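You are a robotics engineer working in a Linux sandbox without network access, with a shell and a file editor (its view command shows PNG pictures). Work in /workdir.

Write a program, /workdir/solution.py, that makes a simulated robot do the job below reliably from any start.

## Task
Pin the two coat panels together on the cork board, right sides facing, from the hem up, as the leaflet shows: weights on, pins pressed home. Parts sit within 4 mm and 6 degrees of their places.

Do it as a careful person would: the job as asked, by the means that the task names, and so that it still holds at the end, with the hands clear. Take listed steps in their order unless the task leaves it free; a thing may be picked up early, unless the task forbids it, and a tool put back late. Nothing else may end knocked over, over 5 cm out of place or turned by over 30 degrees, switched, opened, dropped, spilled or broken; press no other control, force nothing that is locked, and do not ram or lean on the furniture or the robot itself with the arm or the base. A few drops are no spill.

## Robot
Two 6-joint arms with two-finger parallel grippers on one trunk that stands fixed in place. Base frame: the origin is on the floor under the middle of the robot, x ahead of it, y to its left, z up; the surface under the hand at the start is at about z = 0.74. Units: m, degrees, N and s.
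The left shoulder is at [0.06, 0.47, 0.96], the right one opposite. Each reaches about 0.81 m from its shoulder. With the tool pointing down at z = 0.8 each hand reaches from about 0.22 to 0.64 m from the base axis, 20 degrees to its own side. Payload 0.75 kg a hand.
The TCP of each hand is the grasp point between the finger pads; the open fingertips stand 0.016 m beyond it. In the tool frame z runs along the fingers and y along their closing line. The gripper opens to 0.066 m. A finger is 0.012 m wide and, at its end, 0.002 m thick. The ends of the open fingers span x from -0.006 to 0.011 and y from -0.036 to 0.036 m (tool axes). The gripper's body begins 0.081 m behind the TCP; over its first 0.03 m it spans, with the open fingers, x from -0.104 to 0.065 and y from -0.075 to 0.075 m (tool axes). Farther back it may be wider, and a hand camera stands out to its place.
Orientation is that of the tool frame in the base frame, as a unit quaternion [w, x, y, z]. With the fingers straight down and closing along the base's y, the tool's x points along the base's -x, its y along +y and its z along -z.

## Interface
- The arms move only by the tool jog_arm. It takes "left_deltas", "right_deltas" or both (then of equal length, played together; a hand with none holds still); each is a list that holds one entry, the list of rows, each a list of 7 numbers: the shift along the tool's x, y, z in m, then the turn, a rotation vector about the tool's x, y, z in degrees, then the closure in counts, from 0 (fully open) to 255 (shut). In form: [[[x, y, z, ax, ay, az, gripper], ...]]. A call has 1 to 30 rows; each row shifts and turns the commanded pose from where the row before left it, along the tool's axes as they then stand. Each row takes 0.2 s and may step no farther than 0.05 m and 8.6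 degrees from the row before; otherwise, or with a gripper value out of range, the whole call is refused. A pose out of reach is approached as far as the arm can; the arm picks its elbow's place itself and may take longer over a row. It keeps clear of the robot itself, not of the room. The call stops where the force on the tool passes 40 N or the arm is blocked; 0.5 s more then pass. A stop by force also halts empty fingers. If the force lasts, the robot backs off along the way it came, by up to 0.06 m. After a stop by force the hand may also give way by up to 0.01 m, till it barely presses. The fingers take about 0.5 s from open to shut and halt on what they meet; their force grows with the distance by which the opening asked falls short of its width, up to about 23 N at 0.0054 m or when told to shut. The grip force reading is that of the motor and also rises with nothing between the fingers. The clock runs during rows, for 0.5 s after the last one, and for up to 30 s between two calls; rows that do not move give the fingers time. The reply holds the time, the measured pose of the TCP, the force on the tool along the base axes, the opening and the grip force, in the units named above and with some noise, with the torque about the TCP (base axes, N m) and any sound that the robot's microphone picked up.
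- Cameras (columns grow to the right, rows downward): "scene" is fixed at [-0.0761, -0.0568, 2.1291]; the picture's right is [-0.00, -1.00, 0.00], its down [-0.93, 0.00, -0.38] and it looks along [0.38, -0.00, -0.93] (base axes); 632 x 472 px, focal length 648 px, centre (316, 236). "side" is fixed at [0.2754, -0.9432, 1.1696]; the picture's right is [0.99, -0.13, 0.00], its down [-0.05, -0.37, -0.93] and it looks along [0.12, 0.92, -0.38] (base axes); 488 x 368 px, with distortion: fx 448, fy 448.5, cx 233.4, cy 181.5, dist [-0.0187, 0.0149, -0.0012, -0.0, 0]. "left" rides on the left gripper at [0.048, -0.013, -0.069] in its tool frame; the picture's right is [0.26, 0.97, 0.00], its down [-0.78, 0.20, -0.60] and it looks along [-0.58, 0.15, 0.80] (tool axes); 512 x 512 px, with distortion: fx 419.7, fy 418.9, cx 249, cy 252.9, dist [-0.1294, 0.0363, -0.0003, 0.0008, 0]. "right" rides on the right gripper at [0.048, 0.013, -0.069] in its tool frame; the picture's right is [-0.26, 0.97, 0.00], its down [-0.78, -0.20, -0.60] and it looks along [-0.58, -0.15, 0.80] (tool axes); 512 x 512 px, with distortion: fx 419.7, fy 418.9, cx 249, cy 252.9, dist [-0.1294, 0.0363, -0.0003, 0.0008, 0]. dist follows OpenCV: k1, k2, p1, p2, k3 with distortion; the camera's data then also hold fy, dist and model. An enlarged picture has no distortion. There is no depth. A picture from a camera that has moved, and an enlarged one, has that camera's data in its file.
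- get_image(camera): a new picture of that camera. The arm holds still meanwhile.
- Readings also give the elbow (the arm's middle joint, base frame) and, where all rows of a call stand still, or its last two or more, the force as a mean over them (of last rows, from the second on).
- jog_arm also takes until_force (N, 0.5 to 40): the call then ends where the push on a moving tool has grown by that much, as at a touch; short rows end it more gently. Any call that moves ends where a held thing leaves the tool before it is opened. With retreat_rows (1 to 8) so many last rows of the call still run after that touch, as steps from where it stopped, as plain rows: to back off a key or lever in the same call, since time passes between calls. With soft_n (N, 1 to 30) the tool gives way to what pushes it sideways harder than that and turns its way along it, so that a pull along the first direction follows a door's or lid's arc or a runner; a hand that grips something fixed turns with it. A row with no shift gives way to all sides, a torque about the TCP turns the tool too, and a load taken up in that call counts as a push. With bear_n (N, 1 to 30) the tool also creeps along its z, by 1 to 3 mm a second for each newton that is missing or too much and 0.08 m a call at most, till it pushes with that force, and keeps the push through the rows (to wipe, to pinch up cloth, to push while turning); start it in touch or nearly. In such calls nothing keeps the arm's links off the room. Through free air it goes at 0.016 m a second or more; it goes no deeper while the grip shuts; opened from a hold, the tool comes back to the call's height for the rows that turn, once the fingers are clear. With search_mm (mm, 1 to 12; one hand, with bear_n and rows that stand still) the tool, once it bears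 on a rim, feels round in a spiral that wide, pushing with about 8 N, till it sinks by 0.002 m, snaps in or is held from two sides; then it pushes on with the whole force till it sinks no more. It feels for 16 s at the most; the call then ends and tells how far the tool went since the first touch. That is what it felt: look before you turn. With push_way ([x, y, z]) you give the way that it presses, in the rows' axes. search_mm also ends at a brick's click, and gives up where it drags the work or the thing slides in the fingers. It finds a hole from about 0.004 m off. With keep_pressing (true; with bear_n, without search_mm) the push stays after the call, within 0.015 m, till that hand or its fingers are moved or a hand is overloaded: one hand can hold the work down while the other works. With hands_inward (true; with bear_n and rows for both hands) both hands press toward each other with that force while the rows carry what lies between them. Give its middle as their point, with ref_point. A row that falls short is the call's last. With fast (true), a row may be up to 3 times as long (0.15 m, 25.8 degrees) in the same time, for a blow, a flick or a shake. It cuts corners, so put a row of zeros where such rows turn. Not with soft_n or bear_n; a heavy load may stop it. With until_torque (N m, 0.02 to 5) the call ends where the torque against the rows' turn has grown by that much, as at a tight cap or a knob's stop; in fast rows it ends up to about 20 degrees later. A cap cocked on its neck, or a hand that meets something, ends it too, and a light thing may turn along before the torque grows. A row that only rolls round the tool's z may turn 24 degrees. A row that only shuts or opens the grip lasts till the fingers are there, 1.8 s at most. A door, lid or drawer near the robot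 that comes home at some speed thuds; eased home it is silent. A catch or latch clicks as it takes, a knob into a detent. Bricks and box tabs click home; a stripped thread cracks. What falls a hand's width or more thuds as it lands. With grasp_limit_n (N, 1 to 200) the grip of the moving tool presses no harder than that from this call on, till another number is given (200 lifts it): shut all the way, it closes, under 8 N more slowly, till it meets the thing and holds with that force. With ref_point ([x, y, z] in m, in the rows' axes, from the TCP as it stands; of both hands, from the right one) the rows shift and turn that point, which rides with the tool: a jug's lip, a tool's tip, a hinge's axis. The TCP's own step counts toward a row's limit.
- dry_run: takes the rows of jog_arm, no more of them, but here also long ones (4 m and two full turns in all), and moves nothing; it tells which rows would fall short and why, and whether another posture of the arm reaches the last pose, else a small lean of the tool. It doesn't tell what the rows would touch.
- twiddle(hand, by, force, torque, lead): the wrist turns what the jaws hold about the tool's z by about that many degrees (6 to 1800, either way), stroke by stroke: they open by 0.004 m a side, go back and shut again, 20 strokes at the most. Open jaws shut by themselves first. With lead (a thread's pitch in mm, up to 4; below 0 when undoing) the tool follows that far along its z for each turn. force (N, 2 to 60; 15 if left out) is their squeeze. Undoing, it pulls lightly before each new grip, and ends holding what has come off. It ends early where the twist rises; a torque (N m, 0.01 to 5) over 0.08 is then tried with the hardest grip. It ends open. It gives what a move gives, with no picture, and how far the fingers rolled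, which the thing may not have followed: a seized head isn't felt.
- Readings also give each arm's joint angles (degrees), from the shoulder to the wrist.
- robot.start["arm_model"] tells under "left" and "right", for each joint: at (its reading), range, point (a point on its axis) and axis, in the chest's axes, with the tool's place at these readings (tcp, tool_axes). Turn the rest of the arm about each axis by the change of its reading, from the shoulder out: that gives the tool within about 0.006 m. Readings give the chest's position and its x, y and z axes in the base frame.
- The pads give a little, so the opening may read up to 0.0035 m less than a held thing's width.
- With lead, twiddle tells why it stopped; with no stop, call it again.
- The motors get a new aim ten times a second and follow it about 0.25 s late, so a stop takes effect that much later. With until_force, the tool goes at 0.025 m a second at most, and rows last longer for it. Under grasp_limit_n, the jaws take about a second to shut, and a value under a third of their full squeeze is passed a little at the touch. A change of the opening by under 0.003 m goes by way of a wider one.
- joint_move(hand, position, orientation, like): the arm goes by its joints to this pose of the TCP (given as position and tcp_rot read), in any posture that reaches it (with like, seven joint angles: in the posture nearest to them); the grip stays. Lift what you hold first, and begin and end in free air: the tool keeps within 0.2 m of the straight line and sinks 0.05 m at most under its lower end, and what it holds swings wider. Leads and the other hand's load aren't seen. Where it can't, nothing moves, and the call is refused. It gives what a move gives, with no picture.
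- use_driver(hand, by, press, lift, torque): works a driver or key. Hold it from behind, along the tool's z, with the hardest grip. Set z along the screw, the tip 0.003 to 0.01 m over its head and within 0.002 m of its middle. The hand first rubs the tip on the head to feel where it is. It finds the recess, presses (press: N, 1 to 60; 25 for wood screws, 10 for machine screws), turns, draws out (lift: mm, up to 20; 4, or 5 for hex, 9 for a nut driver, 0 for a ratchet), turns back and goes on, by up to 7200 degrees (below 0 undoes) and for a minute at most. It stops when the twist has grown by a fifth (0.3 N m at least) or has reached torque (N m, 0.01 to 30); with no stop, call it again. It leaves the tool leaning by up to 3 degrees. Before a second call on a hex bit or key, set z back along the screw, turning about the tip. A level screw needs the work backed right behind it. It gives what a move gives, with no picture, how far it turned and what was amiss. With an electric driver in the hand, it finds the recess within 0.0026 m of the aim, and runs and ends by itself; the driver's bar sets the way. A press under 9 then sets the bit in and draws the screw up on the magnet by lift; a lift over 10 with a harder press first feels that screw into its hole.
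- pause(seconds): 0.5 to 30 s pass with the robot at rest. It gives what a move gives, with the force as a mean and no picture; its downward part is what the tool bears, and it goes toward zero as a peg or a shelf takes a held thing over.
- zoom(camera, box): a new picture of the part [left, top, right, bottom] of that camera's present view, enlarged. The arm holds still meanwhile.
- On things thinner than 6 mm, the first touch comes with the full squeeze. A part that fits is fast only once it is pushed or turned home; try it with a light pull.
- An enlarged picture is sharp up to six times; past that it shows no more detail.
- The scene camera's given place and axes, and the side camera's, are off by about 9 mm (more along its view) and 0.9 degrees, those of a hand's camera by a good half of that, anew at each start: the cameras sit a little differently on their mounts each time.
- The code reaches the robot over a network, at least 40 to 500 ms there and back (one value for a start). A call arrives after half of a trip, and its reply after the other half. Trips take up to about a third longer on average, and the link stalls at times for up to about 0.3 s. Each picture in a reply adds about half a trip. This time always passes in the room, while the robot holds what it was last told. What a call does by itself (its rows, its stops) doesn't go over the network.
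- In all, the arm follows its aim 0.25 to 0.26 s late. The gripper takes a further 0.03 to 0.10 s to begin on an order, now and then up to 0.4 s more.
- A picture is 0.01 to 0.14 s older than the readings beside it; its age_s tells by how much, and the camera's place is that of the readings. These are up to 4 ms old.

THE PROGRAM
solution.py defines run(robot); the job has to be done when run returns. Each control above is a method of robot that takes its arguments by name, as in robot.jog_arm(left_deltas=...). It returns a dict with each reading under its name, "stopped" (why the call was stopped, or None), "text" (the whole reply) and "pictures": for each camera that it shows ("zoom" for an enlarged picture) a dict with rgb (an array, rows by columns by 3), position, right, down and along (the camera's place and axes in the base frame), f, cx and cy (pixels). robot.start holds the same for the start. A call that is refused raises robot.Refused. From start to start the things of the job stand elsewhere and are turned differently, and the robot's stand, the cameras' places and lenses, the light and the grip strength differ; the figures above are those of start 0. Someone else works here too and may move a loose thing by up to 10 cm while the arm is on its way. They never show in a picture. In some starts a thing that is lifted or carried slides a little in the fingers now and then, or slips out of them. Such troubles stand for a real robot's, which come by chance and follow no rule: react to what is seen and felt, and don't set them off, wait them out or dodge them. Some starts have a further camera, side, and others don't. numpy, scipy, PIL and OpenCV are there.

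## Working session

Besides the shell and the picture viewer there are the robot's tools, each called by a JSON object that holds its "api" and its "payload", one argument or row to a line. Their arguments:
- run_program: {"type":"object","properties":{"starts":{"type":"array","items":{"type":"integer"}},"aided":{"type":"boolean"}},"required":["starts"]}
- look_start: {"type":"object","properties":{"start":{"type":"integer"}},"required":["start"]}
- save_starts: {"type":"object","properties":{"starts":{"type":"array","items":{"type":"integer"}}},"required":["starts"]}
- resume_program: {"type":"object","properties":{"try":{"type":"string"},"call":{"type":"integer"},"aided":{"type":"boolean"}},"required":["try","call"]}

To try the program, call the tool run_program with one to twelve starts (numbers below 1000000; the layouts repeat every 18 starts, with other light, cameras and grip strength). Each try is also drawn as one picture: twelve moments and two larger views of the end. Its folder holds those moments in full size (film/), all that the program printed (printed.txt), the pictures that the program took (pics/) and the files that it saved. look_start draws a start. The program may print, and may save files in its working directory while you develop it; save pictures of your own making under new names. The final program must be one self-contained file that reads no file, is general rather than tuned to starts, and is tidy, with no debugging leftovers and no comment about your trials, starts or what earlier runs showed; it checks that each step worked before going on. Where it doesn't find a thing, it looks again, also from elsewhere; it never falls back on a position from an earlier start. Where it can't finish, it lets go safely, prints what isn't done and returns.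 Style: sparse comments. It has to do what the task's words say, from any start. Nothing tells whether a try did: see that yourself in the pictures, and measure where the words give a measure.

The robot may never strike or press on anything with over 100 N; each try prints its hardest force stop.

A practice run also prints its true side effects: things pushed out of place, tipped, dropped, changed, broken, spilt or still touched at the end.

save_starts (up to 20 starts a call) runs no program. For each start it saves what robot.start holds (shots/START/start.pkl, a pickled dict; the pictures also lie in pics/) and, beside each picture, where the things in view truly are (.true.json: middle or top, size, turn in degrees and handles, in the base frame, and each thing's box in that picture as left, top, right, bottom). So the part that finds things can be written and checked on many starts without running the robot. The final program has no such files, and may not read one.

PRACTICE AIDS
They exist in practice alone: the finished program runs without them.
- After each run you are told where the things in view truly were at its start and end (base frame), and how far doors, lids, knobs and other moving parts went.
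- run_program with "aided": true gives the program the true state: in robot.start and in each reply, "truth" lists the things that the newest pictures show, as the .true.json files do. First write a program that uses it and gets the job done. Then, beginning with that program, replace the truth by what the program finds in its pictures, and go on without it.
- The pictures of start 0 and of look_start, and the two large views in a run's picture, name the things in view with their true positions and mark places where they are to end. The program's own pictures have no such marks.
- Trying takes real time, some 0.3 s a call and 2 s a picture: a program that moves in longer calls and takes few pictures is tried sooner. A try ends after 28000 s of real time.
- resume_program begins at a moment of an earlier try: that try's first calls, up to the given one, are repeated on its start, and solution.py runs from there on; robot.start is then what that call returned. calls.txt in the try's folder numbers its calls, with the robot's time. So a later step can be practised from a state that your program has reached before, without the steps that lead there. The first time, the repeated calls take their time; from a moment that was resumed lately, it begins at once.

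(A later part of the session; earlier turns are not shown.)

View /workdir/tmp/a.png

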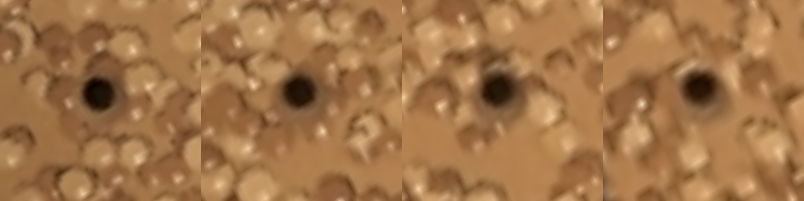

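```bash
cd /workdir && wc -l src/*.py && cat src/a_geom.py src/b_kit.py src/c_arm.py
```

```text
   247 src/a_geom.py
    53 src/b_kit.py
   358 src/c_arm.py
   360 src/d_vision.py
    58 src/dbg.py
    67 src/e_room.py
   182 src/e_turned.py
   151 src/f_job.py
   214 src/g_panels.py
   191 src/h_things.py
   183 src/i_pins.py
  2064 total
"""Pins two coat panels together on the cork board, following the leaflet."""
from functools import cached_property, partial
from itertools import product

import cv2
import numpy as np
from scipy import ndimage
from scipy.optimize import linprog
from scipy.spatial.transform import Rotation

X, Y, Z = np.eye(3)
DOWN = np.diag([-1.0, 1.0, -1.0])


# ---------------------------------------------------------------- geometry

def mm(*values):
    return np.array(values, float) / 1000


def norm(v):
    return np.linalg.norm(v, axis=-1)


def unit(v):
    return v / np.maximum(norm(v), 1e-12)[..., None]


def wrap(degrees):
    return (degrees + 180) % 360 - 180


def heading(v):
    return np.degrees(np.arctan2(v[1], v[0]))


def angle(a, b):
    return np.degrees(np.arccos(np.clip(unit(a) @ unit(b), -1, 1)))


def spin(vector):
    return cv2.Rodrigues(np.array(vector, float))[0]


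def turn_of(matrix):
    return Rotation.from_matrix(matrix[:3, :3]).as_rotvec()


def rot(axis, degrees):
    return spin(np.radians(degrees) * axis)


def swing(a, b):
    """The shortest rotation that takes direction a to direction b."""
    return rot(unit(np.cross(a, b)), angle(a, b))


def frame(position=(0, 0, 0), rotation=np.eye(3)):
    pose = np.eye(4)
    pose[:3, :3], pose[:3, 3] = rotation, position
    return pose


def inv(pose):
    return frame(-pose[:3, :3].T @ pose[:3, 3], pose[:3, :3].T)


def apply(pose, points):
    return np.asarray(points, float) @ pose[:3, :3].T + pose[:3, 3]


def shifted(pose, by):
    return frame(pose[:3, 3] + by, pose[:3, :3])


def twisted(pose, twist):
    return frame(pose[:3, 3] + twist[:3], spin(twist[3:]) @ pose[:3, :3])


def twist_between(a, b):
    return np.r_[b[:3, 3] - a[:3, 3], turn_of(b[:3, :3] @ a[:3, :3].T)]


def placing(point, at, rotation):
    """The pose with this rotation that puts its own point at a given place."""
    return frame(at - rotation @ point, rotation)


def lean(yaw, tilt=0):
    """Tool axes with the fingers tilted from the vertical toward the heading yaw."""
    return rot(Z, yaw) @ rot(Y, -tilt) @ DOWN


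def lift(points, z=0.0):
    points = np.asarray(points, float)
    return np.concatenate([points[..., :2], np.broadcast_to(z, points.shape[:-1])[..., None]], -1)


def cheapest(options, what):
    """The option with the lowest finite cost, which comes first in each."""
    best = min(options, key=lambda option: option[0], default=(np.inf,))
    if not np.isfinite(best[0]):
        raise Failure(f"there is no way to {what}")
    log('   cheapest', what, best[0])  # DBG
    return best[1:]


def ranked(options):
    return sorted((option for option in options if np.isfinite(option[0])), key=lambda option: option[0])


def rectangle(x0, x1, y0, y1):
    return np.array([[x0, y0], [x1, y0], [x1, y1], [x0, y1]], float)


def walk(polygon, step):
    """Points along an anticlockwise polygon, with their outward normals."""
    edges = np.roll(polygon, -1, 0) - polygon
    ends = np.cumsum(norm(edges))
    s = np.arange(step / 2, ends[-1], step)
    i = np.searchsorted(ends, s)
    along = unit(edges)[i]
    points = polygon[i] + edges[i] - along * (ends[i] - s)[:, None]
    return lift(points), lift(np.c_[along[:, 1], -along[:, 0]])


def outside(polygon, points):
    """Signed distance of points from a polygon, positive outside."""
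    contour = (polygon * 1000).astype(np.float32)
    return np.array([-cv2.pointPolygonTest(contour, (float(p[0] * 1000), float(p[1] * 1000)), True)
                     for p in np.atleast_2d(points)]) / 1000


# ---------------------------------------------------------------- pictures

class View:
    """A picture with its lens; pose is the best estimate of where the camera was."""

    def __init__(self, picture):
        self.rgb = np.asarray(picture["rgb"], np.float32)
        self.soft = blur(self.rgb, 0.8)
        self.size = np.array(self.rgb.shape[1::-1])
        self.f = np.array([picture["f"], picture.get("fy", picture["f"])], float)
        self.c = np.array([picture["cx"], picture["cy"]], float) - 0.5
        self.dist = np.array(picture.get("dist", np.zeros(5)), float)
        u, _, vt = np.linalg.svd(np.c_[picture["right"], picture["down"], picture["along"]])
        self.given = frame(picture["position"], u @ vt)
        self.pose = self.given
        self.q = self.tool = None
        self.hidden = []
        self.grains = {}

    def bend(self, xy):
        k1, k2, p1, p2, k3 = self.dist
        x, y = xy[..., 0], xy[..., 1]
        r2 = np.minimum(x * x + y * y, 1.5)
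        k = 1 + r2 * (k1 + r2 * (k2 + r2 * k3))
        return np.stack([x * k + 2 * p1 * x * y + p2 * (r2 + 2 * x * x),
                         y * k + p1 * (r2 + 2 * y * y) + 2 * p2 * x * y], -1)

    def project(self, points, pose=None):
        local = apply(inv(self.pose if pose is None else pose), points)
        xy = np.clip(local[..., :2] / np.maximum(local[..., 2:], 1e-6), -4, 4)
        return (self.bend(xy) if self.dist.any() else xy) * self.f + self.c

    def rays(self, pixels):
        seen = xy = (np.asarray(pixels, float) - self.c) / self.f
        for _ in range(8 if self.dist.any() else 0):
            xy = xy + seen - self.bend(xy)
        return unit(lift(xy, 1.0)) @ self.pose[:3, :3].T

    def ground(self, pixels, z):
        rays, eye = self.rays(pixels), self.pose[:3, 3]
        return eye + rays * ((z - eye[2]) / rays[..., 2:])

    def shows(self, pixels, margin=2):
        return ((pixels >= margin) & (pixels <= self.size - 1 - margin)).all(-1)

    @cached_property
    def mask(self):
        mask = np.ones(self.rgb.shape[:2], np.float32)
        for piece in self.hidden:
            cv2.fillConvexPoly(mask, cv2.convexHull(self.project(piece).round().astype(np.int32)), 0)
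        return cv2.erode(mask, np.ones((7, 7)))

    def clear(self, pixels):
        """Whether pixels lie in the picture and are not covered by the robot."""
        return self.shows(pixels) & (sample(self.mask, pixels) > 0.5)

    def grain(self, sigma):
        level = max(round(3 * np.log2(sigma)), -1)
        if level not in self.grains:
            self.grains[level] = grain(self.rgb, 2 ** (level / 3))
        return self.grains[level]

    def pixel_size(self, points):
        return norm(points - self.pose[:3, 3]) / self.f[0]


def zoom_box(view, pixels, least):
    low, high = pixels.min(0), pixels.max(0)
    size = view.size * np.clip(((high - low) / view.size).max(), least / view.size[0], 0.98)
    corner = np.clip((low + high - size) / 2, 0, view.size - size)
    return [*corner, *(corner + size)]


def sample(image, pixels):
    flat = np.asarray(pixels, np.float32).reshape(-1, pixels.shape[-2], 2)
    values = cv2.remap(image, flat, None, cv2.INTER_LINEAR, borderMode=cv2.BORDER_REPLICATE)
    return values.reshape(pixels.shape[:-1] + image.shape[2:])


def blur(image, sigma):
    return cv2.GaussianBlur(image, (0, 0), sigma)


def grain(rgb, sigma):
    """The direction of edges as a double-angle vector, whose length nears 1 where they are clear."""
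    level = np.log(blur(rgb, sigma) + 30)
    a, b = (cv2.Sobel(level, -1, *order) * sigma / 8 for order in ((1, 0), (0, 1)))
    power = (a * a + b * b).sum(2, keepdims=True)
    return np.dstack([(a * a - b * b).sum(2), 2 * (a * b).sum(2)]) / (power + 0.04 * np.sqrt(power) + 2e-4)


def doubled(directions):
    a, b = np.moveaxis(unit(directions), -1, 0)
    return np.stack([a * a - b * b, 2 * a * b], -1).astype(np.float32)


def peaks(profiles):
    """Sub-sample place and height of the maximum of each row."""
    i = profiles[:, 1:-1].argmax(1) + 1
    a, b, c = (profiles[np.arange(len(i)), i + k] for k in (-1, 0, 1))
    return i + np.clip((a - c) / (2 * np.minimum(a - 2 * b + c, -1e-9)), -1, 1), b


def fit(residuals, x, sigma, centre=0.0, rounds=6, scale=2.0):
    """Robust Gauss-Newton with a Gaussian prior. Returns the fit, its residuals and covariance."""
    x, sigma = np.array(x, float), np.asarray(sigma, float)
    for k in range(rounds):
        r = residuals(x)
        jacobian = np.array([(residuals(x + step * 1e-4) - r) / 1e-4 for step in np.diag(sigma)]).T
        width = max(scale, 3 * np.median(abs(r))) if len(r) and k < rounds - 2 else scale
        weighted = jacobian.T / (1 + (r / width) ** 2)
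        covariance = np.linalg.inv(weighted @ jacobian + np.eye(len(x)))
        x = x - sigma * (covariance @ (weighted @ r + (x - centre) / sigma))
    return x, residuals(x), covariance * np.outer(sigma, sigma)


# ---------------------------------------------------------------- the kit
# The working frame lies on the mat's middle, x from hem to neck. The board's frame lies on its
# cork; a panel's frame is the board's once the panel is in place, at half its thickness.

MAT_ABOVE_FLOOR, TABLE, CORK, THICK = 0.749, -0.009, 0.016, 0.002
MAT = rectangle(-0.18, 0.18, -0.44, 0.44)
WORK_AREA = MAT[0] - 0.05, MAT[2] + (0.08, 0.06)
WIDER_AREA = MAT[0] - (0.15, 0.17), MAT[2] + 0.17
LEAFLET = rectangle(0.21, 0.6, -0.21, 0.33)
GRID = 0.02
BLOCK, BLOCK_TOP = rectangle(-0.13, 0.11, -0.3755, -0.2955), 0.015
RESTS, REST_TOP = [rectangle(x - 0.006, x + 0.006, *y) for x in (-0.075, 0.075)
                   for y in ((-0.225, -0.155), (0.178, 0.245))], 0.014
STAGES = mm((0, -200), (0, -160), (-130, -190), (-135, -130), (-30, -130), (0, -250), (0, 160), (-135, 135))
BOARD = rectangle(-0.165, 0.165, -0.095, 0.095)
RAIL, RAIL_TOP = rectangle(-0.1465, -0.1405, -0.07, 0.07), 0.008
STOPS, STOP_RADIUS = mm((-112, -63.3), (68, -43)), 0.003
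HOLES = np.c_[np.linspace(-0.1258, 0.1122, 9),
              mm(-50.7, -46.2, -41.6, -36.7, -31.5, -27.8, -27.7, -30.1, -26.2), np.zeros(9)]
HOLE_RADIUS = 0.00208
DOTS = HOLES * X - 0.0826 * Y
RINGS = mm((-114.8, 25.2, 0), (-51.8, 16.2, 0))
PIN_COLOURS = ["red", "white", "white", "white", "red", "white", "white", "white", "red"]

HEM_BAND, GYRATION = -0.132, 0.085
SEAM_EDGE = [(-140, -64.2), (-120, -60.8), (-66, -52.4), (-8, -42.5), (8, -40.2), (21, -38.8),
             (34, -38), (45, -38.1), (66, -39.3), (83, -41.2), (93, -41.3), (101, -40.4),
             (109, -38.4), (116, -35.6), (123, -32), (128.3, -28.5), (133.3, -24.5), (146, -11.8)]
WIDE = mm(*SEAM_EDGE, (146, 2), (128, 6), (120, 14), (118, 30), (79, 25.6), (46, 20.6), (33, 20.8),
          (16.6, 22.8), (-8.4, 28.2), (-51.6, 40), (-89, 50.8), (-140, 66.2))
NARROW = mm(*SEAM_EDGE, (146, 8.1), (125, 4.3), (103.4, -2.1), (91, -3.9), (81, -4.5), (61, -4.3),
            (48, -3.3), (23, -3.1), (-7, -3.9), (-46.6, -5.9), (-140, -11.7))


def circle(centre, radius, count=12):
    a = np.arange(count) * 2 * np.pi / count
    return np.asarray(centre)[:2] + radius * np.c_[np.cos(a), np.sin(a)]


def rims(centres, radius, count):
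    """Points on circles, with normals toward their middles."""
    points = np.concatenate([lift(circle(c, radius, count)) for c in centres])
    return points, np.tile(-lift(circle((0, 0), 1, count)), (len(centres), 1))


class Failure(Exception):
    """A step that could not be done."""


class Miss(Failure):
    """A pin that did not enter its hole."""


# ---------------------------------------------------------------- arms

UPPER_ARM, FOREARM, HAND, CRANK = 0.30595, 0.2999, 0.1997, 11.25
LOW = np.array([-170, -95, 20, -170, -100, -172.0])
HIGH = np.array([170, 69, 160, 170, 123, 172.0])
SLOW_STEP = np.array([4, 2, 3, 7, 7, 7])
RUN_UP = np.array([0.2, 0.5, 0.2, 0.6, 0.6, 0.6])
STIFFNESS = np.array([4.6, 4.6, 4.6, 0.8, 0.8, 0.8])
FULL_OPENING = 0.0661
TIP = mm(3.5, 0, 16.3)
TIP_CORNERS = mm((-1.5, 0, 16.3), (8.5, 0, 16.3))
FINGER_END = np.array([corner + back * np.array([spread, 0, -1]) + side * (0.0015 + 0.29 * back) * Y
                       for corner, spread in zip(TIP_CORNERS, (-0.22, 0.22))
                       for back in np.arange(0, 0.005, 0.0003) for side in (-1, 1)]
                      + [point + side * 0.0015 * Y for point in np.linspace(*TIP_CORNERS, 30) for side in (-1, 1)])
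BENCH_EDGE, BENCH_TOP = 0.135, -0.12


def chain(q):
    """Tool pose, joint places and joint axes, seen from the shoulder."""
    waist = rot(Z, q[0])
    elbow = waist @ rot(Y, q[1] + CRANK)[:, 2] * UPPER_ARM
    forearm = waist @ rot(Y, q[1] + q[2]) @ rot(Z, q[3])
    wrist = elbow + forearm[:, 2] * FOREARM
    tool = forearm @ rot(Y, q[4]) @ rot(Z, q[5])
    places = np.array([np.zeros(3), np.zeros(3), elbow, wrist, wrist, wrist])
    axes = np.array([Z, waist[:, 1], waist[:, 1], forearm[:, 2], forearm[:, 1], tool[:, 2]])
    return frame(wrist + tool[:, 2] * HAND, tool), places, axes


def jacobian(q, point=np.zeros(3)):
    pose, places, axes = chain(q)
    return pose, np.r_[np.cross(axes, apply(pose, point) - places).T, axes.T]


def joints_near(q, pose, rounds=5, damping=0.004):
    """Damped inverse kinematics, which keeps the wrist calm where its axes line up."""
    weights = np.array([1, 1, 1, 0.1, 0.1, 0.1])
    for _ in range(rounds):
        at, j = jacobian(q)
        j = j * weights[:, None]
        error = twist_between(at, pose) * weights
        q = q + np.degrees(np.linalg.solve(j.T @ j + damping ** 2 * np.eye(6), j.T @ error))
    return q


def postures(pose):
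    """The elbow-up joint angles within range that give this pose."""
    wrist = pose[:3, 3] - pose[:3, 2] * HAND
    d = norm(wrist)
    if not 0.1 < d < UPPER_ARM + FOREARM:
        return []
    bend = np.degrees(np.arccos((d * d - UPPER_ARM ** 2 - FOREARM ** 2) / (2 * UPPER_ARM * FOREARM)))
    upper = angle(wrist, Z) - np.degrees(np.arccos((d * d + UPPER_ARM ** 2 - FOREARM ** 2) / (2 * d * UPPER_ARM)))
    m = (rot(Z, heading(wrist)) @ rot(Y, upper + bend)).T @ pose[:3, :3]
    q = np.array([heading(wrist), upper - CRANK, bend + CRANK,
                  heading(m[:, 2]), angle(m[:, 2], Z), heading((-m[2, 0], m[2, 1]))])
    flipped = wrap(q * (1, 1, 1, 1, -1, 1) + (0, 0, 0, 180, 0, 180))
    return [p for p in (q, flipped) if (p > LOW).all() and (p < HIGH).all()]


def strain(q):
    """Grows toward the joints' limits and toward a stretched arm."""
    room = np.minimum(q - LOW, HIGH - q)
    if room.min() < 0:
        return np.inf
    return (np.maximum(1 - room / (20, 8, 20, 20, 15, 15), 0) ** 2).sum() * 2 + (q[3] / 120) ** 2 + (q[5] / 400) ** 2


def hand_points(opening):
    """Points on the outside of the fingers, and on the rest of the hand."""
    fingers = [(x, side * (opening / 2 + y), 0.0163 - back)
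               for back in mm(0, 3, 6, 10, 14, 19, 24, 30, 38, 48, 60, 70) for side in (-1, 1)
               for x in (-0.0015 - 0.26 * back, 0.0035, 0.0085 + 0.26 * back)
               for y in (0.02 * back, min(0.0015 + 0.29 * back, 0.021))]
    camera = [(x, y, z) for x, z in mm((55, -64), (60, -71), (65, -78)) for y in mm(-24, -12, 0, 12, 24)]
    rail = [(x, y, z) for x in mm(-24, 24) for y in np.linspace(-0.075, 0.075, 11) for z in mm(-72, -100)]
    mount = [(x, y, z) for x, z in mm((-65, -110), (-85, -102), (-102, -95), (-107, -106), (-112, -117), (-100, -135))
             for y in mm(-23, -12, 0, 12, 23)]
    wrist = [(x, y, z) for x in mm(-30, 30) for y in mm(-35, 35) for z in mm(-130, -170, -220)]
    return np.array(fingers), np.array(camera + rail + mount + wrist)


def reaching(point, rotation, depth, back=0.003):
    """The tool pose with the fingers' ends at a point, their lowest corner depth below it."""
    pose = placing(TIP - back * Z, point, rotation)
    return shifted(pose, Z * (point[2] - depth - apply(pose, TIP_CORNERS)[:, 2].min()))


class Rig:
    """The robot and its newest readings."""

    def __init__(self, robot):
        self.robot = robot
        self.reading = robot.start
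        self.snaps = 0

    def call(self, control, **arguments):
        reply = getattr(self.robot, control)(**arguments)
        if "clock" in reply:
            self.reading = reply
        self.snaps += sum("snap" in line for line in reply["text"].splitlines() if line.startswith("heard"))
        return reply

    def picture(self, camera, box=None):
        if box is None:
            return View(self.call("get_image", camera=camera)["pictures"][camera])
        return View(self.call("zoom", camera=camera, box=[int(round(v)) for v in box])["pictures"]["zoom"])


class Arm:
    """One arm, with its own calibration and with its joints' sag and friction compensated."""

    # stand (shift, turn), joint zeros, camera mount (shift, turn)
    DOUBT = np.r_[0.025, 0.025, 0.004, [0.004] * 3, 0.03, 0.015, 0.015, [0.05] * 3, [0.007] * 3, [0.007] * 3]

    def __init__(self, rig, name):
        self.rig, self.name = rig, name
        self.side = 1 if name == "left" else -1
        self.signs = np.array([-self.side, 1, 1, -self.side, 1, -self.side])
        start = rig.robot.start
        self.shoulder = frame(np.add(start["chest position"], start["arm_model"][name]["point"][1]))
        self.stand = self.shoulder
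        self.lens = View(start["pictures"][name])
        self.mount = inv(self.read_pose()) @ inv(self.shoulder) @ self.lens.given
        self.learnt = np.zeros((2, 6))
        self.aim = self.read_pose()
        self.closure = 0
        self.load, self.berth = np.zeros((0, 3)), None
        self.bias = np.zeros(3)
        self.cached = None, None
        self.forget()

    def forget(self):
        self.errors, self.spread, self.fixes = np.zeros(18), np.diag(self.DOUBT ** 2), []

    def read(self, what):
        return self.rig.reading[f"{self.name}_{what}"]

    def read_pose(self):
        rotation = Rotation.from_quat(np.roll(self.read("tcp_rot"), -1)).as_matrix()
        return inv(self.shoulder) @ frame(self.read("position"), rotation)

    @property
    def q(self):
        if self.cached[0] is not self.rig.reading:
            rounded = np.delete(self.read("joint angles"), 2) * self.signs
            self.cached = self.rig.reading, joints_near(rounded, self.read_pose(), 1, 0.08)
        return self.cached[1]

    @property
    def opening(self):
        return self.read("opening")

    @property
    def pose(self):
        return self.pose_at(self.q)

    def pose_at(self, q, errors=None):
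        errors = self.errors if errors is None else errors
        return twisted(self.stand, errors[:6]) @ chain(q + np.degrees(errors[6:12]))[0]

    def camera_at(self, q, errors=None):
        errors = self.errors if errors is None else errors
        return self.pose_at(q, errors) @ twisted(self.mount, errors[12:])

    def from_shoulder(self, pose):
        return inv(twisted(self.stand, self.errors[:6])) @ pose

    def bearing(self, point):
        return heading(point - self.stand[:3, 3])

    def solve(self, pose, near=None):
        """Joint angles for a pose, or None if it is out of reach."""
        options = [q - np.degrees(self.errors[6:12]) for q in postures(self.from_shoulder(pose))]
        if near is None:
            return min(options, key=lambda q: abs(q[3]) + 0.3 * abs(q[5]), default=None)
        return min(options, key=lambda q: norm(q - near), default=None)

    def follow(self, q, pose):
        zeros = np.degrees(self.errors[6:12])
        return joints_near(q + zeros, self.from_shoulder(pose)) - zeros

    def access(self, pose, rise):
        """Strain of a straight approach to a pose, and the posture it starts from."""
        best = np.inf, None
        for q in postures(self.from_shoulder(pose)):
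            q = q - np.degrees(self.errors[6:12])
            if abs(q[3]) < 125:
                above = self.follow(q, shifted(pose, rise))
                miss = twist_between(self.pose_at(above), shifted(pose, rise))
                cost = max(strain(q), strain(above)) + (abs(above - q).max() / 30) ** 2
                if norm(miss[:3]) < 0.003 and norm(miss[3:]) < 0.05 and cost < best[0]:
                    best = cost, above
        return best

    def line(self, q, goal, step):
        """Joint angles along the straight line from posture q to a pose."""
        start = self.pose_at(q)
        twist = twist_between(start, goal)
        count = int(max(norm(twist[:3]) / step, norm(twist[3:]) / min(0.1, 8 * step))) + 1
        path = []
        for k in range(1, count + 1):
            q = self.follow(q, twisted(start, twist * k / count))
            path.append(q)
        return path

    def photo(self, around=None, least=90):
        """A picture from the hand, enlarged on the given points if there are any."""
        box = None
        if around is not None:
            box = zoom_box(self.lens, self.lens.project(around, self.camera_at(self.q)), least)
        view = self.rig.picture(self.name, box)
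        view.q = joints_near(self.q, inv(self.shoulder) @ view.given @ inv(self.mount), 1, 0.08)
        view.tool, view.pose = self.pose_at(view.q), self.camera_at(view.q)
        view.hidden = self.silhouettes(view.q)[:2]
        return view

    def silhouettes(self, q=None):
        """Corners of convex pieces that cover the fingers, the hand and the arm."""
        q = self.q if q is None else q
        pose = self.pose_at(q)
        fingers, rest = hand_points(self.opening)
        pieces = [fingers[side * fingers[:, 1] >= 0] for side in (-1, 1)]
        pieces += [rest[:15], rest[15:59], rest[59:89], rest[89:]]
        joints = apply(twisted(self.stand, self.errors[:6]), chain(q + np.degrees(self.errors[6:12]))[1])
        ball = 0.055 * np.r_[np.eye(3), -np.eye(3)]
        return [apply(pose, p) for p in pieces] + [np.r_[joints[i] + ball, joints[i + 1] + ball] for i in (1, 2)]

    def calibrate(self, q, seen, covariance):
        """Takes in one sighting of the hand camera's true pose."""
        floor = np.diag([0.00015] * 3 + [0.0005] * 3) ** 2
        self.fixes.append((q, seen, np.linalg.inv(np.linalg.cholesky(covariance + floor))))

        def residuals(errors):
            return np.concatenate([w @ twist_between(self.camera_at(at, errors), pose) for at, pose, w in self.fixes])

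        self.errors, misfit, self.spread = fit(residuals, self.errors, self.DOUBT, rounds=4, scale=4)
        return misfit

    def doubt_at(self, q):
        """How far off the calibration may be in this posture, in m."""
        pose = self.camera_at(q)
        j = np.array([twist_between(pose, self.camera_at(q, self.errors + e * 1e-5)) for e in np.eye(18)]).T
        j = j * 1e5 * np.array([1, 1, 1, 0.1, 0.1, 0.1])[:, None]
        return np.sqrt(np.trace(j @ self.spread @ j.T))

    def lead(self, q, way):
        """What to add to the joints' aim so that they come to rest at q, moving this way."""
        pose, places, axes = chain(q)
        lever = (np.cross(pose[:3, 3] - 0.15 * pose[:3, 2] - places, -Z) * axes).sum(1)
        sag = lever * (0, 0, 0, 11, 11, 0)
        rising = np.array([0.18, 0.9 - 2.3 * lever[1], 0.28, 0.2, 0.23, 0.28]) + self.learnt[0]
        falling = np.array([-0.18, -0.45 - 4.85 * lever[1], -0.7, -0.2, -0.27, -0.28]) + self.learnt[1]
        return (rising + falling) / 2 + way * (rising - falling) / 2 - sag

    def learn(self, goal, way, moved, gain):
        miss = np.clip(goal - self.q, -0.8, 0.8)
        if abs(goal[4]) < 15:
            miss[[3, 5]] = 0
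        for row, sign in enumerate((1, -1)):
            self.learnt[row] += gain * miss * ((way * sign > 0.9) & moved)
        self.learnt = np.clip(self.learnt, -1.2, 1.2)

    def drive(self, aim, like):
        pose = self.shoulder @ aim
        try:
            if not self.rig.call("joint_move", hand=self.name, position=pose[:3, 3].tolist(),
                                 orientation=np.roll(Rotation.from_matrix(pose[:3, :3]).as_quat(), 1).tolist(),
                                 like=np.insert(like * self.signs, 2, 0).tolist())["stopped"]:
                self.aim = aim
                return
            log('   at', self.q, 'to', like, self.read('force'))  # DBG
            self.aim = self.read_pose()
        except self.rig.robot.Refused:
            pass
        start, end = joints_near(self.q, self.aim), joints_near(like, aim)
        arrived = self.send(np.linspace(start, end, 2 + int((abs(end - start) / SLOW_STEP).max()))[1:])
        if not arrived or norm((self.read_pose() - aim)[:3, 3]) > 0.06:
            raise Failure(f"the {self.name} arm was stopped")

    def jump(self, q):
        """A move by the joints, through free air."""
        before = self.q
        way = np.tanh(10 * (q - before))
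        aim = np.clip(q + self.lead(q, way), LOW - 2, HIGH + 0.7)
        self.drive(chain(aim)[0], aim)
        self.learn(q, way, abs(q - before) > 4, 0.2)

    def rest(self):
        """Unloads the joints' friction, so that the arm does not creep on."""
        self.send([self.q + self.lead(self.q, 0)])

    def poise(self, pose):
        """Comes to a pose with every joint already bearing the way that takes the tool down."""
        q = self.follow(self.q, pose)
        way = np.where(self.follow(q, shifted(pose, -0.005 * Z)) < q, -1, 1)
        back, there = q - way * RUN_UP + self.lead(q, -way), q + self.lead(q, way)
        above = there - way * RUN_UP * np.eye(6)[1]
        self.send([back, back, (back + above) / 2, above, above, (above + there) / 2, there, there])
        return way

    def sink(self, poses, forces, way):
        """Goes on down through poses, leaning on the tool with a vertical force at each."""
        aims, q = [], self.q
        for pose, force in zip(poses, forces):
            q = self.follow(q, pose)
            aims.append(q + self.lead(q, way) - jacobian(q, TIP)[1][2] * force / STIFFNESS)
        return self.send(aims + aims[-1:])

    def send(self, aims, closures=None):
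        """Plays aims for the joints as rows; tells whether they all ran."""
        rows = []
        for k, aim in enumerate(aims):
            self.closure = self.closure if closures is None else closures[k]
            start = self.aim
            goal = start if aim is None else chain(np.clip(aim, LOW - 2, HIGH + 0.7))[0]
            twist = twist_between(start, goal)
            count = int(max(norm(twist[:3]) / 0.048, norm(twist[3:]) / 0.145)) + 1
            for part in range(1, count + 1):
                pose = twisted(start, twist * part / count)
                step = inv(self.aim) @ pose
                rows.append([*step[:3, 3].tolist(), *np.degrees(turn_of(step)).tolist(), int(self.closure)])
                self.aim = pose
        for first in range(0, len(rows), 30):
            if self.rig.call("jog_arm", **{f"{self.name}_deltas": [rows[first:first + 30]]})["stopped"]:
                self.aim = self.read_pose()
                return False
        return True

    def glide(self, *goals, step=0.012, free=True):
        """Straight moves through poses, ending with the joints' friction unloaded."""
        aims, q, way = [], self.q, np.zeros(6)
        for goal in goals:
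            path = self.line(q, goal, step)
            for ahead in path:
                turned = np.clip((ahead - q) * len(path) / 0.04, -1, 1) ** 3
                if len(path) > 1 and abs(turned - way)[:3].max() > 0.7:
                    aims.append(q + self.lead(q, 0.9 * turned))
                q, way = ahead, turned
                aims.append(q + self.lead(q, way))
        done = self.send(aims + [aims[-1], q + self.lead(q, 0)])
        if done and free:
            self.learn(q, way, True, 0.25)
        return done

    def grip(self, opening, rows=1):
        closure = np.clip(round(255 * (1 - opening / FULL_OPENING)), 0, 255)
        if closure != self.closure:
            now = 255 * (1 - self.opening / FULL_OPENING)
            self.send([None] * rows, np.clip(np.linspace(now, closure, rows + 1)[1:].round(), 0, 255))
        return self.opening

    def release(self, slack):
        self.grip(self.opening + slack, 4)
        self.load, self.berth = self.load[:0], None
```

```bash
cd /workdir && cat src/f_job.py src/g_panels.py
```

```text
# ---------------------------------------------------------------- the job

RISE = 0.04 * Z
SLACK = 0.007
TUCKED = np.array([-5, 100])
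FINE = mm(1.2, 0.8, 0.5, 0.3, 0.2, 0.15)
# The stages of setting a pin: the height aimed at, the force, and the height that it must get under.
STROKE = np.c_[mm(12.5, 4.5, 2, 0, -1.5, -2, -2), (0, 0.5, 3, 5, 7, 10, 14), mm(20, 9.3, 7.8, 7, 6, 5.5, 5.5)]
IN_HAND = np.array([0.002, 0.0004, 0.002, 0.02, 0.08, 0])


def lead_in(tool):
    """From where the hand comes to grip, so that its camera sees the thing ahead of the fingers."""
    return tool[:3, :3] @ mm(-4, 0, -28) + 0.01 * Z


class Job:
    def __init__(self, robot):
        self.rig = Rig(robot)
        self.left, self.right = self.arms = [Arm(self.rig, name) for name in ("left", "right")]
        self.overhead = Overhead(self.rig)
        self.wide, self.narrow = Panel("wide panel", WIDE, False), Panel("narrow panel", NARROW, True)
        self.wide.cover = self.narrow
        self.board = self.cork = None
        self.loose, self.placed = [], []
        self.unsure = False

    def park(self, arm):
        q = np.array([arm.side * 58, -12, 112, 0, 70, 0.0])
        if abs(arm.q - q).max() > 5:
            self.travel(arm, q) if self.board is not None else arm.jump(q)

    def room(self, *ignored):
        things = [thing for thing in (self.wide, self.narrow, *self.loose, *self.placed)
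                  if thing not in ignored and thing.pose is not None]
        return Room(furniture(self.board, self.right.stand) + [b for thing in things for b in thing.boxes()])

    def travel(self, arm, goal, *ignored):
        """Goes to a posture, by way of higher ones if need be."""
        room, start = self.room(*ignored), arm.q
        points = np.concatenate([*hand_points(arm.opening), arm.load])

        def gaps(a, b):
            return [room.gap(apply(arm.pose_at(q), points)) for q in np.linspace(a, b, 3 + int(abs(a - b).max() / 4))]

        for part in (0, 0.15, 0.3, 0.5, 0.8):
            via = [q + part * np.r_[0, TUCKED - q[1:3], 0, 0, 0] for q in (start, goal)]
            across = gaps(*via)
            if min(across) > (0.02 if part else min(0.02, 0.8 * across[0], 0.8 * across[-1])):
                break
        for q in via * bool(part) + [goal]:
            arm.jump(q)

    def approach(self, arm, pose, *ignored, rise=RISE):
        self.travel(arm, *cheapest([arm.access(pose, rise)], f"get there with the {arm.name} hand"), *ignored)

    def only(self, arm=None):
        """Parks the arms, but for this one."""
        for other in self.arms:
            if other is not arm:
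                self.park(other)

    def survey(self):
        self.board = None
        self.only()
        mat, views = self.overhead.find_mat()
        for arm in self.arms:
            arm.stand = inv(mat) @ arm.shoulder
        self.overhead.arms = self.arms
        self.look_round(views)

    def look_round(self, views):
        self.locate_board(views)
        if not all(arm.fixes for arm in self.arms):
            self.cork = cork_pattern(views, self.board)
        self.loose = []
        for panel in (self.wide, self.narrow):
            self.locate_panel(views, panel)
        self.find_loose(views, WORK_AREA)

    def locate_board(self, views):
        for guess in (self.board, None):
            pose, share, _ = trace(views, board_outline, find_board(views) if guess is None else guess,
                                   ON_TABLE, mm(8, 4, 1.5)[guess is not None:])
            log('board', share, show(pose))  # DBG
            if share > 0.6:
                self.board = pose
                return
        raise Failure("the cork board is not in sight")

    def fix(self, arm):
        """Finds the hand camera's true pose from the cork and the mat, and recalibrates."""
        view, grid = arm.photo(), self.overhead.grid
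        prior, sigma = view.pose, [0.03] * 3 + [0.1] * 3
        if arm.doubt_at(view.q) > 0.002:
            found, pixels = self.cork.match(view, self.board, 0.045)
            points = apply(self.board, self.cork.places[found])
            good = consistent(view, points, pixels)
            if good.sum() < 10:
                return False
            view.pose = camera_from([(view, points[good], pixels[good])], prior, prior, sigma)[0]
        for reach in (0.006, 0.002):
            (a, on_cork), (b, on_mat) = self.cork.match(view, self.board, reach), grid.match(view, np.eye(4), reach, 0.4, 18)
            sightings = [(view, apply(self.board, self.cork.places[a]), on_cork), (view, grid.places[b], on_mat)]
            view.pose, count, covariance = camera_from(sightings, view.pose, prior, sigma)
        log('fix', arm.name, view.q.round(), len(a), len(b), count, 'doubt', round(arm.doubt_at(view.q) * 1000, 1), 'surprise', show(inv(prior) @ view.pose))  # DBG
        if count < max(12, 0.6 * (len(a) + len(b))):
            return False
        arm.calibrate(view.q, view.pose, covariance)
        return True

    def viewpoints(self, arm, targets):
        """Postures in which the hand camera looks at one of the targets from well above."""
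        sight = arm.mount[:3, :3] @ unit(np.array([0, -0.3, 1]))
        options = []
        for target in targets:
            for yaw in range(-135, 136, 45):
                for tilt in (-30, 0, 30):
                    for bank in (-25, 0, 25):
                        turn = lean(arm.bearing(target) + yaw, tilt) @ rot(X, bank)
                        ray = turn @ sight
                        pose = placing(arm.mount[:3, 3], target + ray * 0.17 / ray[2], turn)
                        q = arm.solve(pose)
                        if q is not None and ray[2] < -0.55 and abs(q[3]) < 75:
                            hand = apply(pose, np.concatenate(hand_points(FULL_OPENING)))
                            if hand[:, 2].min() > 0.075 and abs(hand[:, 0]).max() < 0.22:
                                options.append(q)
        return options

    def calibrate(self, arm):
        self.only(arm)
        over_cork = self.viewpoints(arm, apply(self.board, mm((-70, 20 * arm.side, 0), (50, 20 * arm.side, 0))))
        over_mat = self.viewpoints(arm, [(x, arm.side * y, 0) for x in (-0.07, 0.07) for y in (0.25, 0.34)])
        for options, count in ((over_cork, 5), (over_cork + over_mat, 9)):
            for _ in range(2 * count):
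                if len(arm.fixes) < count and options:
                    if arm.fixes:
                        k = np.argmax([arm.doubt_at(q) for q in options])
                    else:
                        k = np.argmin([abs(q[3]) + abs(q[5]) + abs(q[1] + q[2] + q[4] - 180) for q in options])
                    arm.jump(options.pop(k))
                    self.fix(arm)
        self.only()
        before = self.board
        self.locate_board(self.overhead.look(apply(before, DOTS)))
        if len(arm.fixes) < 6 or norm(apply(self.board, DOTS) - apply(before, DOTS)).max() > 0.001:
            arm.forget()
            raise Failure(f"the {arm.name} hand's camera could not be set against the board")


    def misplacement(self, panel):
        """How far the panel's holes have to move."""
        return apply(self.board @ panel.seat, HOLES) - apply(panel.pose, HOLES)

    def locate_panel(self, views, panel):
        room, best = self.room(panel, self.narrow, *self.placed), (None, 0.5)
        for guesses in ([panel.pose] * (panel.pose is not None), None):
            for pose in find_panel(views, panel) if guesses is None else guesses:
                for _ in range(2):
                    pose, share = retrace(views, panel.outline, [room.resting(panel, pose)], ON_TABLE)
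                log(panel.name, share, show(inv(self.board @ panel.seat) @ pose))  # DBG
                best = max(best, (pose, share), key=lambda found: found[1])
                if share > 0.75 - 0.03 * len(self.placed):
                    panel.pose = pose
                    return
        panel.pose = best[0]
        if panel.pose is None:
            raise Failure(f"the {panel.name} is not in sight")

    def check_panel(self, panel):
        """Looks at the board and a panel from above; returns how far the panel is from its seat."""
        self.only()
        before = self.board
        views = self.overhead.look(np.r_[panel.corners(0.01), apply(before, DOTS)])
        self.locate_board(views)
        for thing in self.placed + [self.wide] * (panel is self.narrow):
            thing.pose = self.board @ inv(before) @ thing.pose
        self.locate_panel(views, panel)
        return norm(self.misplacement(panel)).max()

    def glance(self, arm, panel, sigma):
        """Corrects a panel's pose with a hand's camera."""
        view = arm.photo()
        pose, share = retrace([view], panel.outline, [panel.pose], sigma)
        log('glance', share, show(inv(panel.pose) @ pose))  # DBG
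        overlay(view, apply(pose, np.r_[walk(panel.polygon, .005)[0], HOLES]), 'glance')  # DBG
        if share < 0.4:
            raise Failure(f"the {panel.name} is not where it was")
        panel.pose = pose

    def picks(self, arm, panel, depths):
        """Ways to pick a panel up, best first: (cost, place, width, tool pose on it)."""
        room, options = self.room(panel), []
        for depth in depths:
            for cost, x, width, hold in panel.grasps(np.sign(panel.pose[2, 2]), depth):
                cost += arm.access(panel.pose @ hold, RISE)[0] + (depths[0] - depth) / 0.003
                if np.isfinite(cost):
                    cost += crowding(room, panel.pose @ hold, min(width + 0.01, FULL_OPENING))
                    options.append((cost, x, width, hold))
        return ranked(options)

    def laying(self, arm, panel, hold):
        """(cost, pose) of the place nearest to its seat where a held panel can be laid down."""
        places = [(y, self.board @ shifted(panel.seat, y * Y)) for y in mm(0, 8, 16, 24, 32, 42)]
        return min(((y / 0.01 + arm.access(place @ hold, RISE)[0], place) for y, place in places),
                   key=lambda option: option[0])

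    def clasp(self, arm, panel, width, hold):
        """Closes a hand on a panel's edges."""
        arm.glide(panel.pose @ hold, step=0.004)
        armstate(arm, panel.pose @ hold)  # DBG
        if abs(arm.grip(width - 0.008, 4) - width) > 0.004:
            raise Failure(f"the {arm.name} hand missed the {panel.name}")
        hold = inv(panel.pose) @ arm.pose
        arm.load = apply(inv(hold), walk(panel.polygon, 0.02)[0])
        return hold

    def in_hand(self, arm, panel, hold):
        """Checks how a panel sits in the hand."""
        panel.pose = arm.pose @ inv(hold)
        self.glance(arm, panel, (0.003, 0.002, 0.002, 0.03, 0.05, 0.03))
        return inv(panel.pose) @ arm.pose

    def take_panel(self, arm, panel, width, hold):
        self.only(arm)
        arm.grip(min(width + 0.01, FULL_OPENING))
        self.approach(arm, panel.pose @ hold)
        arm.glide(shifted(panel.pose @ hold, 0.014 * Z))
        self.glance(arm, panel, (0.002, 0.002, 0.0005, 0.005, 0.005, 0.02))
        hold = self.clasp(arm, panel, width, hold)
        arm.berth = arm.pose
        arm.glide(shifted(arm.pose, RISE), step=0.008)
        return self.in_hand(arm, panel, hold)

    def put_panel(self, arm, panel, hold):
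        place, = cheapest([self.laying(arm, panel, hold)], f"lay the {panel.name} down")
        beside = place @ frame(mm(3.5, 3.5, 0))
        self.approach(arm, beside @ hold, panel)
        arm.glide(shifted(beside @ hold, 0.02 * Z))
        hold = self.in_hand(arm, panel, hold)
        tips = apply(place @ hold, hand_points(arm.opening)[0])
        up = Z * max(place[2, 3] - THICK / 2 - tips[:, 2].min(), 0)
        arm.glide(shifted(beside @ hold, up), step=0.004, free=False)
        armstate(arm, shifted(beside @ hold, up))  # DBG
        goal = aim = shifted(place @ hold, up)
        for _ in range(4):
            arm.glide(aim, step=0.002, free=False)
            armstate(arm, goal)  # DBG
            miss = apply(place, HOLES) - apply(arm.pose @ inv(hold), HOLES)
            if norm(miss[:, :2]).max() < 0.0007:
                break
            aim = twisted(aim, 0.5 * twist_between(arm.pose, goal))
        panel.pose = arm.pose @ inv(hold)
        log('   let go at', show(inv(place) @ panel.pose))  # DBG
        self.let_go(arm)

    def carry_panel(self, panel):
        options = [(cost + self.laying(arm, panel, hold)[0], arm, width, hold)
                   for arm in self.arms for cost, _, width, hold in self.picks(arm, panel, mm(5, 1.3))]
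        arm, width, hold = cheapest(options, f"carry the {panel.name}")
        log('carry', arm.name, width, show(hold))  # DBG
        self.put_panel(arm, panel, self.take_panel(arm, panel, width, hold))

    def meeting(self, giver, taker, held, wanted):
        """(cost, pose) of the best place in the air to pass a panel from hand to hand."""
        middle = (giver.stand[:3, 3] + taker.stand[:3, 3]) / 2
        poses = [frame(middle + (ahead, 0, 0), rot(Z, yaw) @ rot(X, 90 * giver.side))
                 for ahead in (0.32, 0.37, 0.42) for yaw in (-15, 0, 15)]
        return min(((giver.access(pose @ held, -0.03 * pose[:3, 2])[0] + taker.access(pose @ wanted, 0.03 * pose[:3, 2])[0],
                     pose) for pose in poses), key=lambda option: option[0])

    def turn_panel(self, panel):
        """Turns a panel over by passing it from hand to hand, and lays it down."""
        options = []
        for giver, taker in (self.arms, self.arms[::-1]):
            first = self.picks(giver, panel, mm(8, 1.3))[:20]
            second = ranked((cost + self.laying(taker, panel, hold)[0], x, width, hold)
                            for cost, x, width, hold in panel.grasps(1, 0.0045) if first)
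            pairs = ranked((a[0] + b[0], a[2:], b[2:]) for a in first for b in second if abs(a[1] - b[1]) > 0.035)
            for cost, a, b in pairs[:20]:
                effort, pose = self.meeting(giver, taker, a[1], b[1])
                options.append((cost + effort, giver, taker, a, b, pose))
        giver, taker, first, (width, hold), pose = cheapest(options, f"turn the {panel.name} over")
        log('turn', giver.name, show(first[1]), show(hold), show(pose))  # DBG
        held, across = self.take_panel(giver, panel, *first), pose[:3, 2]
        taker.grip(min(width + 0.016, FULL_OPENING))
        self.approach(giver, pose @ held, panel, rise=-0.01 * across)
        giver.glide(pose @ held)
        self.approach(taker, pose @ hold, panel, rise=0.09 * across)
        held = self.in_hand(giver, panel, held)
        taker.glide(panel.pose @ shifted(hold, 0.014 * Z))
        self.glance(taker, panel, (0.002, 0.002, 0.002, 0.02, 0.02, 0.02))
        hold = self.clasp(taker, panel, width, hold)
        taker.berth = self.laying(taker, panel, hold)[1] @ shifted(hold, mm(4, 4, 2))
        giver.release(FULL_OPENING)
        giver.glide(shifted(giver.pose, -0.08 * across))
        self.park(giver)
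        self.put_panel(taker, panel, self.in_hand(taker, panel, hold))

    def pushes(self, panel):
        """Pushes on the panel's edge, best first: (error left, point, direction, distance)."""
        holes, middle = apply(panel.pose, HOLES), apply(panel.pose, panel.centre)
        wanted, options = lift(self.misplacement(panel)).ravel(), []
        points, normals = walk(panel.polygon, 0.006)
        straight = (np.roll(normals, 1, 0) * np.roll(normals, -1, 0)).sum(1) > 0.9
        for point, normal in zip(apply(panel.pose, points[straight]), normals[straight] @ panel.pose[:3, :3].T):
            for slant in (-20, -10, 0, 10, 20):
                way = rot(Z, slant) @ unit(lift(-normal))
                turning = np.cross(point - middle, way)[2] / GYRATION ** 2 * Z
                effect = (way + np.cross(turning, holes - middle)).ravel()
                amount = min(effect @ wanted / (effect @ effect), 0.045, 0.15 / max(norm(turning), 1e-6))
                if amount > 0:
                    stroke = amount * (way + np.cross(turning, point - middle))
                    options.append((norm(wanted - amount * effect) / norm(wanted), point, unit(stroke), norm(stroke), normal))
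        return ranked(options)

    def push_panel(self, panel):
        """Nudges a panel toward its seat with the shut fingertips."""
        room, options = self.room(panel), []
        for left, point, way, distance, normal in self.pushes(panel)[:80]:
            if options and 10 * left + 0.5 > min(option[0] for option in options):
                break
            for arm, tilt, turn in product(self.arms, (0, 25, 40, 50), (-30, 0, 30)):
                pose = reaching(point, lean(arm.bearing(point) + turn, tilt), THICK / 2)
                toe = apply(pose, FINGER_END) - point
                low, high = (min(toe[toe[:, 2] < height], key=normal.dot) for height in (0, THICK / 2))
                pose = shifted(pose, -lift(low + high) / 2)
                start, end = shifted(pose, -0.005 * way), shifted(pose, (distance + 0.0003) * way)
                cost = 10 * left + ((low - high) @ normal / 0.001) ** 2 + max(arm.access(p, RISE)[0] for p in (start, end))
                if np.isfinite(cost):
                    options.append((cost + max(crowding(room, p, 0) for p in (start, end)), arm, start, end, way))
        arm, start, end, way = cheapest(options, f"push the {panel.name}")
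        log('push', arm.name, apply(start, TIP) * 1000, apply(end, TIP) * 1000, angle(end[:3, 2], -Z))  # DBG
        self.only(arm)
        arm.grip(0)
        self.approach(arm, start)
        arm.glide(shifted(start, -0.003 * Z), step=0.008, free=False)
        armstate(arm, start)  # DBG
        aim = shifted(end, -0.003 * Z)
        for _ in range(4):
            arm.glide(aim, step=0.003, free=False)
            armstate(arm, end)  # DBG
            short = (apply(end, TIP) - apply(arm.pose, TIP)) @ way
            if short < 0.0003:
                break
            aim = shifted(aim, min(short, 0.001) * way)
        arm.glide(shifted(end, 0.006 * Z - 0.004 * way), shifted(end, RISE - 0.004 * way))
        panel.pose = shifted(panel.pose, (end - start)[:3, 3] - 0.005 * way)

    def lay_panel(self, panel):
        off = norm(self.misplacement(panel)).max()
        for enough in mm(0.7, 0.7, 0.7, 0.8, 0.9, 1, 1.2, 1.4, 1.6):
            log('off', off * 1000)  # DBG
            if off < enough:
                return
            if panel.pose[2, 2] < 0:
                self.turn_panel(panel)
            elif off > 0.055 or abs(self.misplacement(panel)[:, 2]).max() > 0.0025:
                self.carry_panel(panel)
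            else:
                self.push_panel(panel)
            off = self.check_panel(panel)
        raise Failure(f"the {panel.name} does not come to its place")
```

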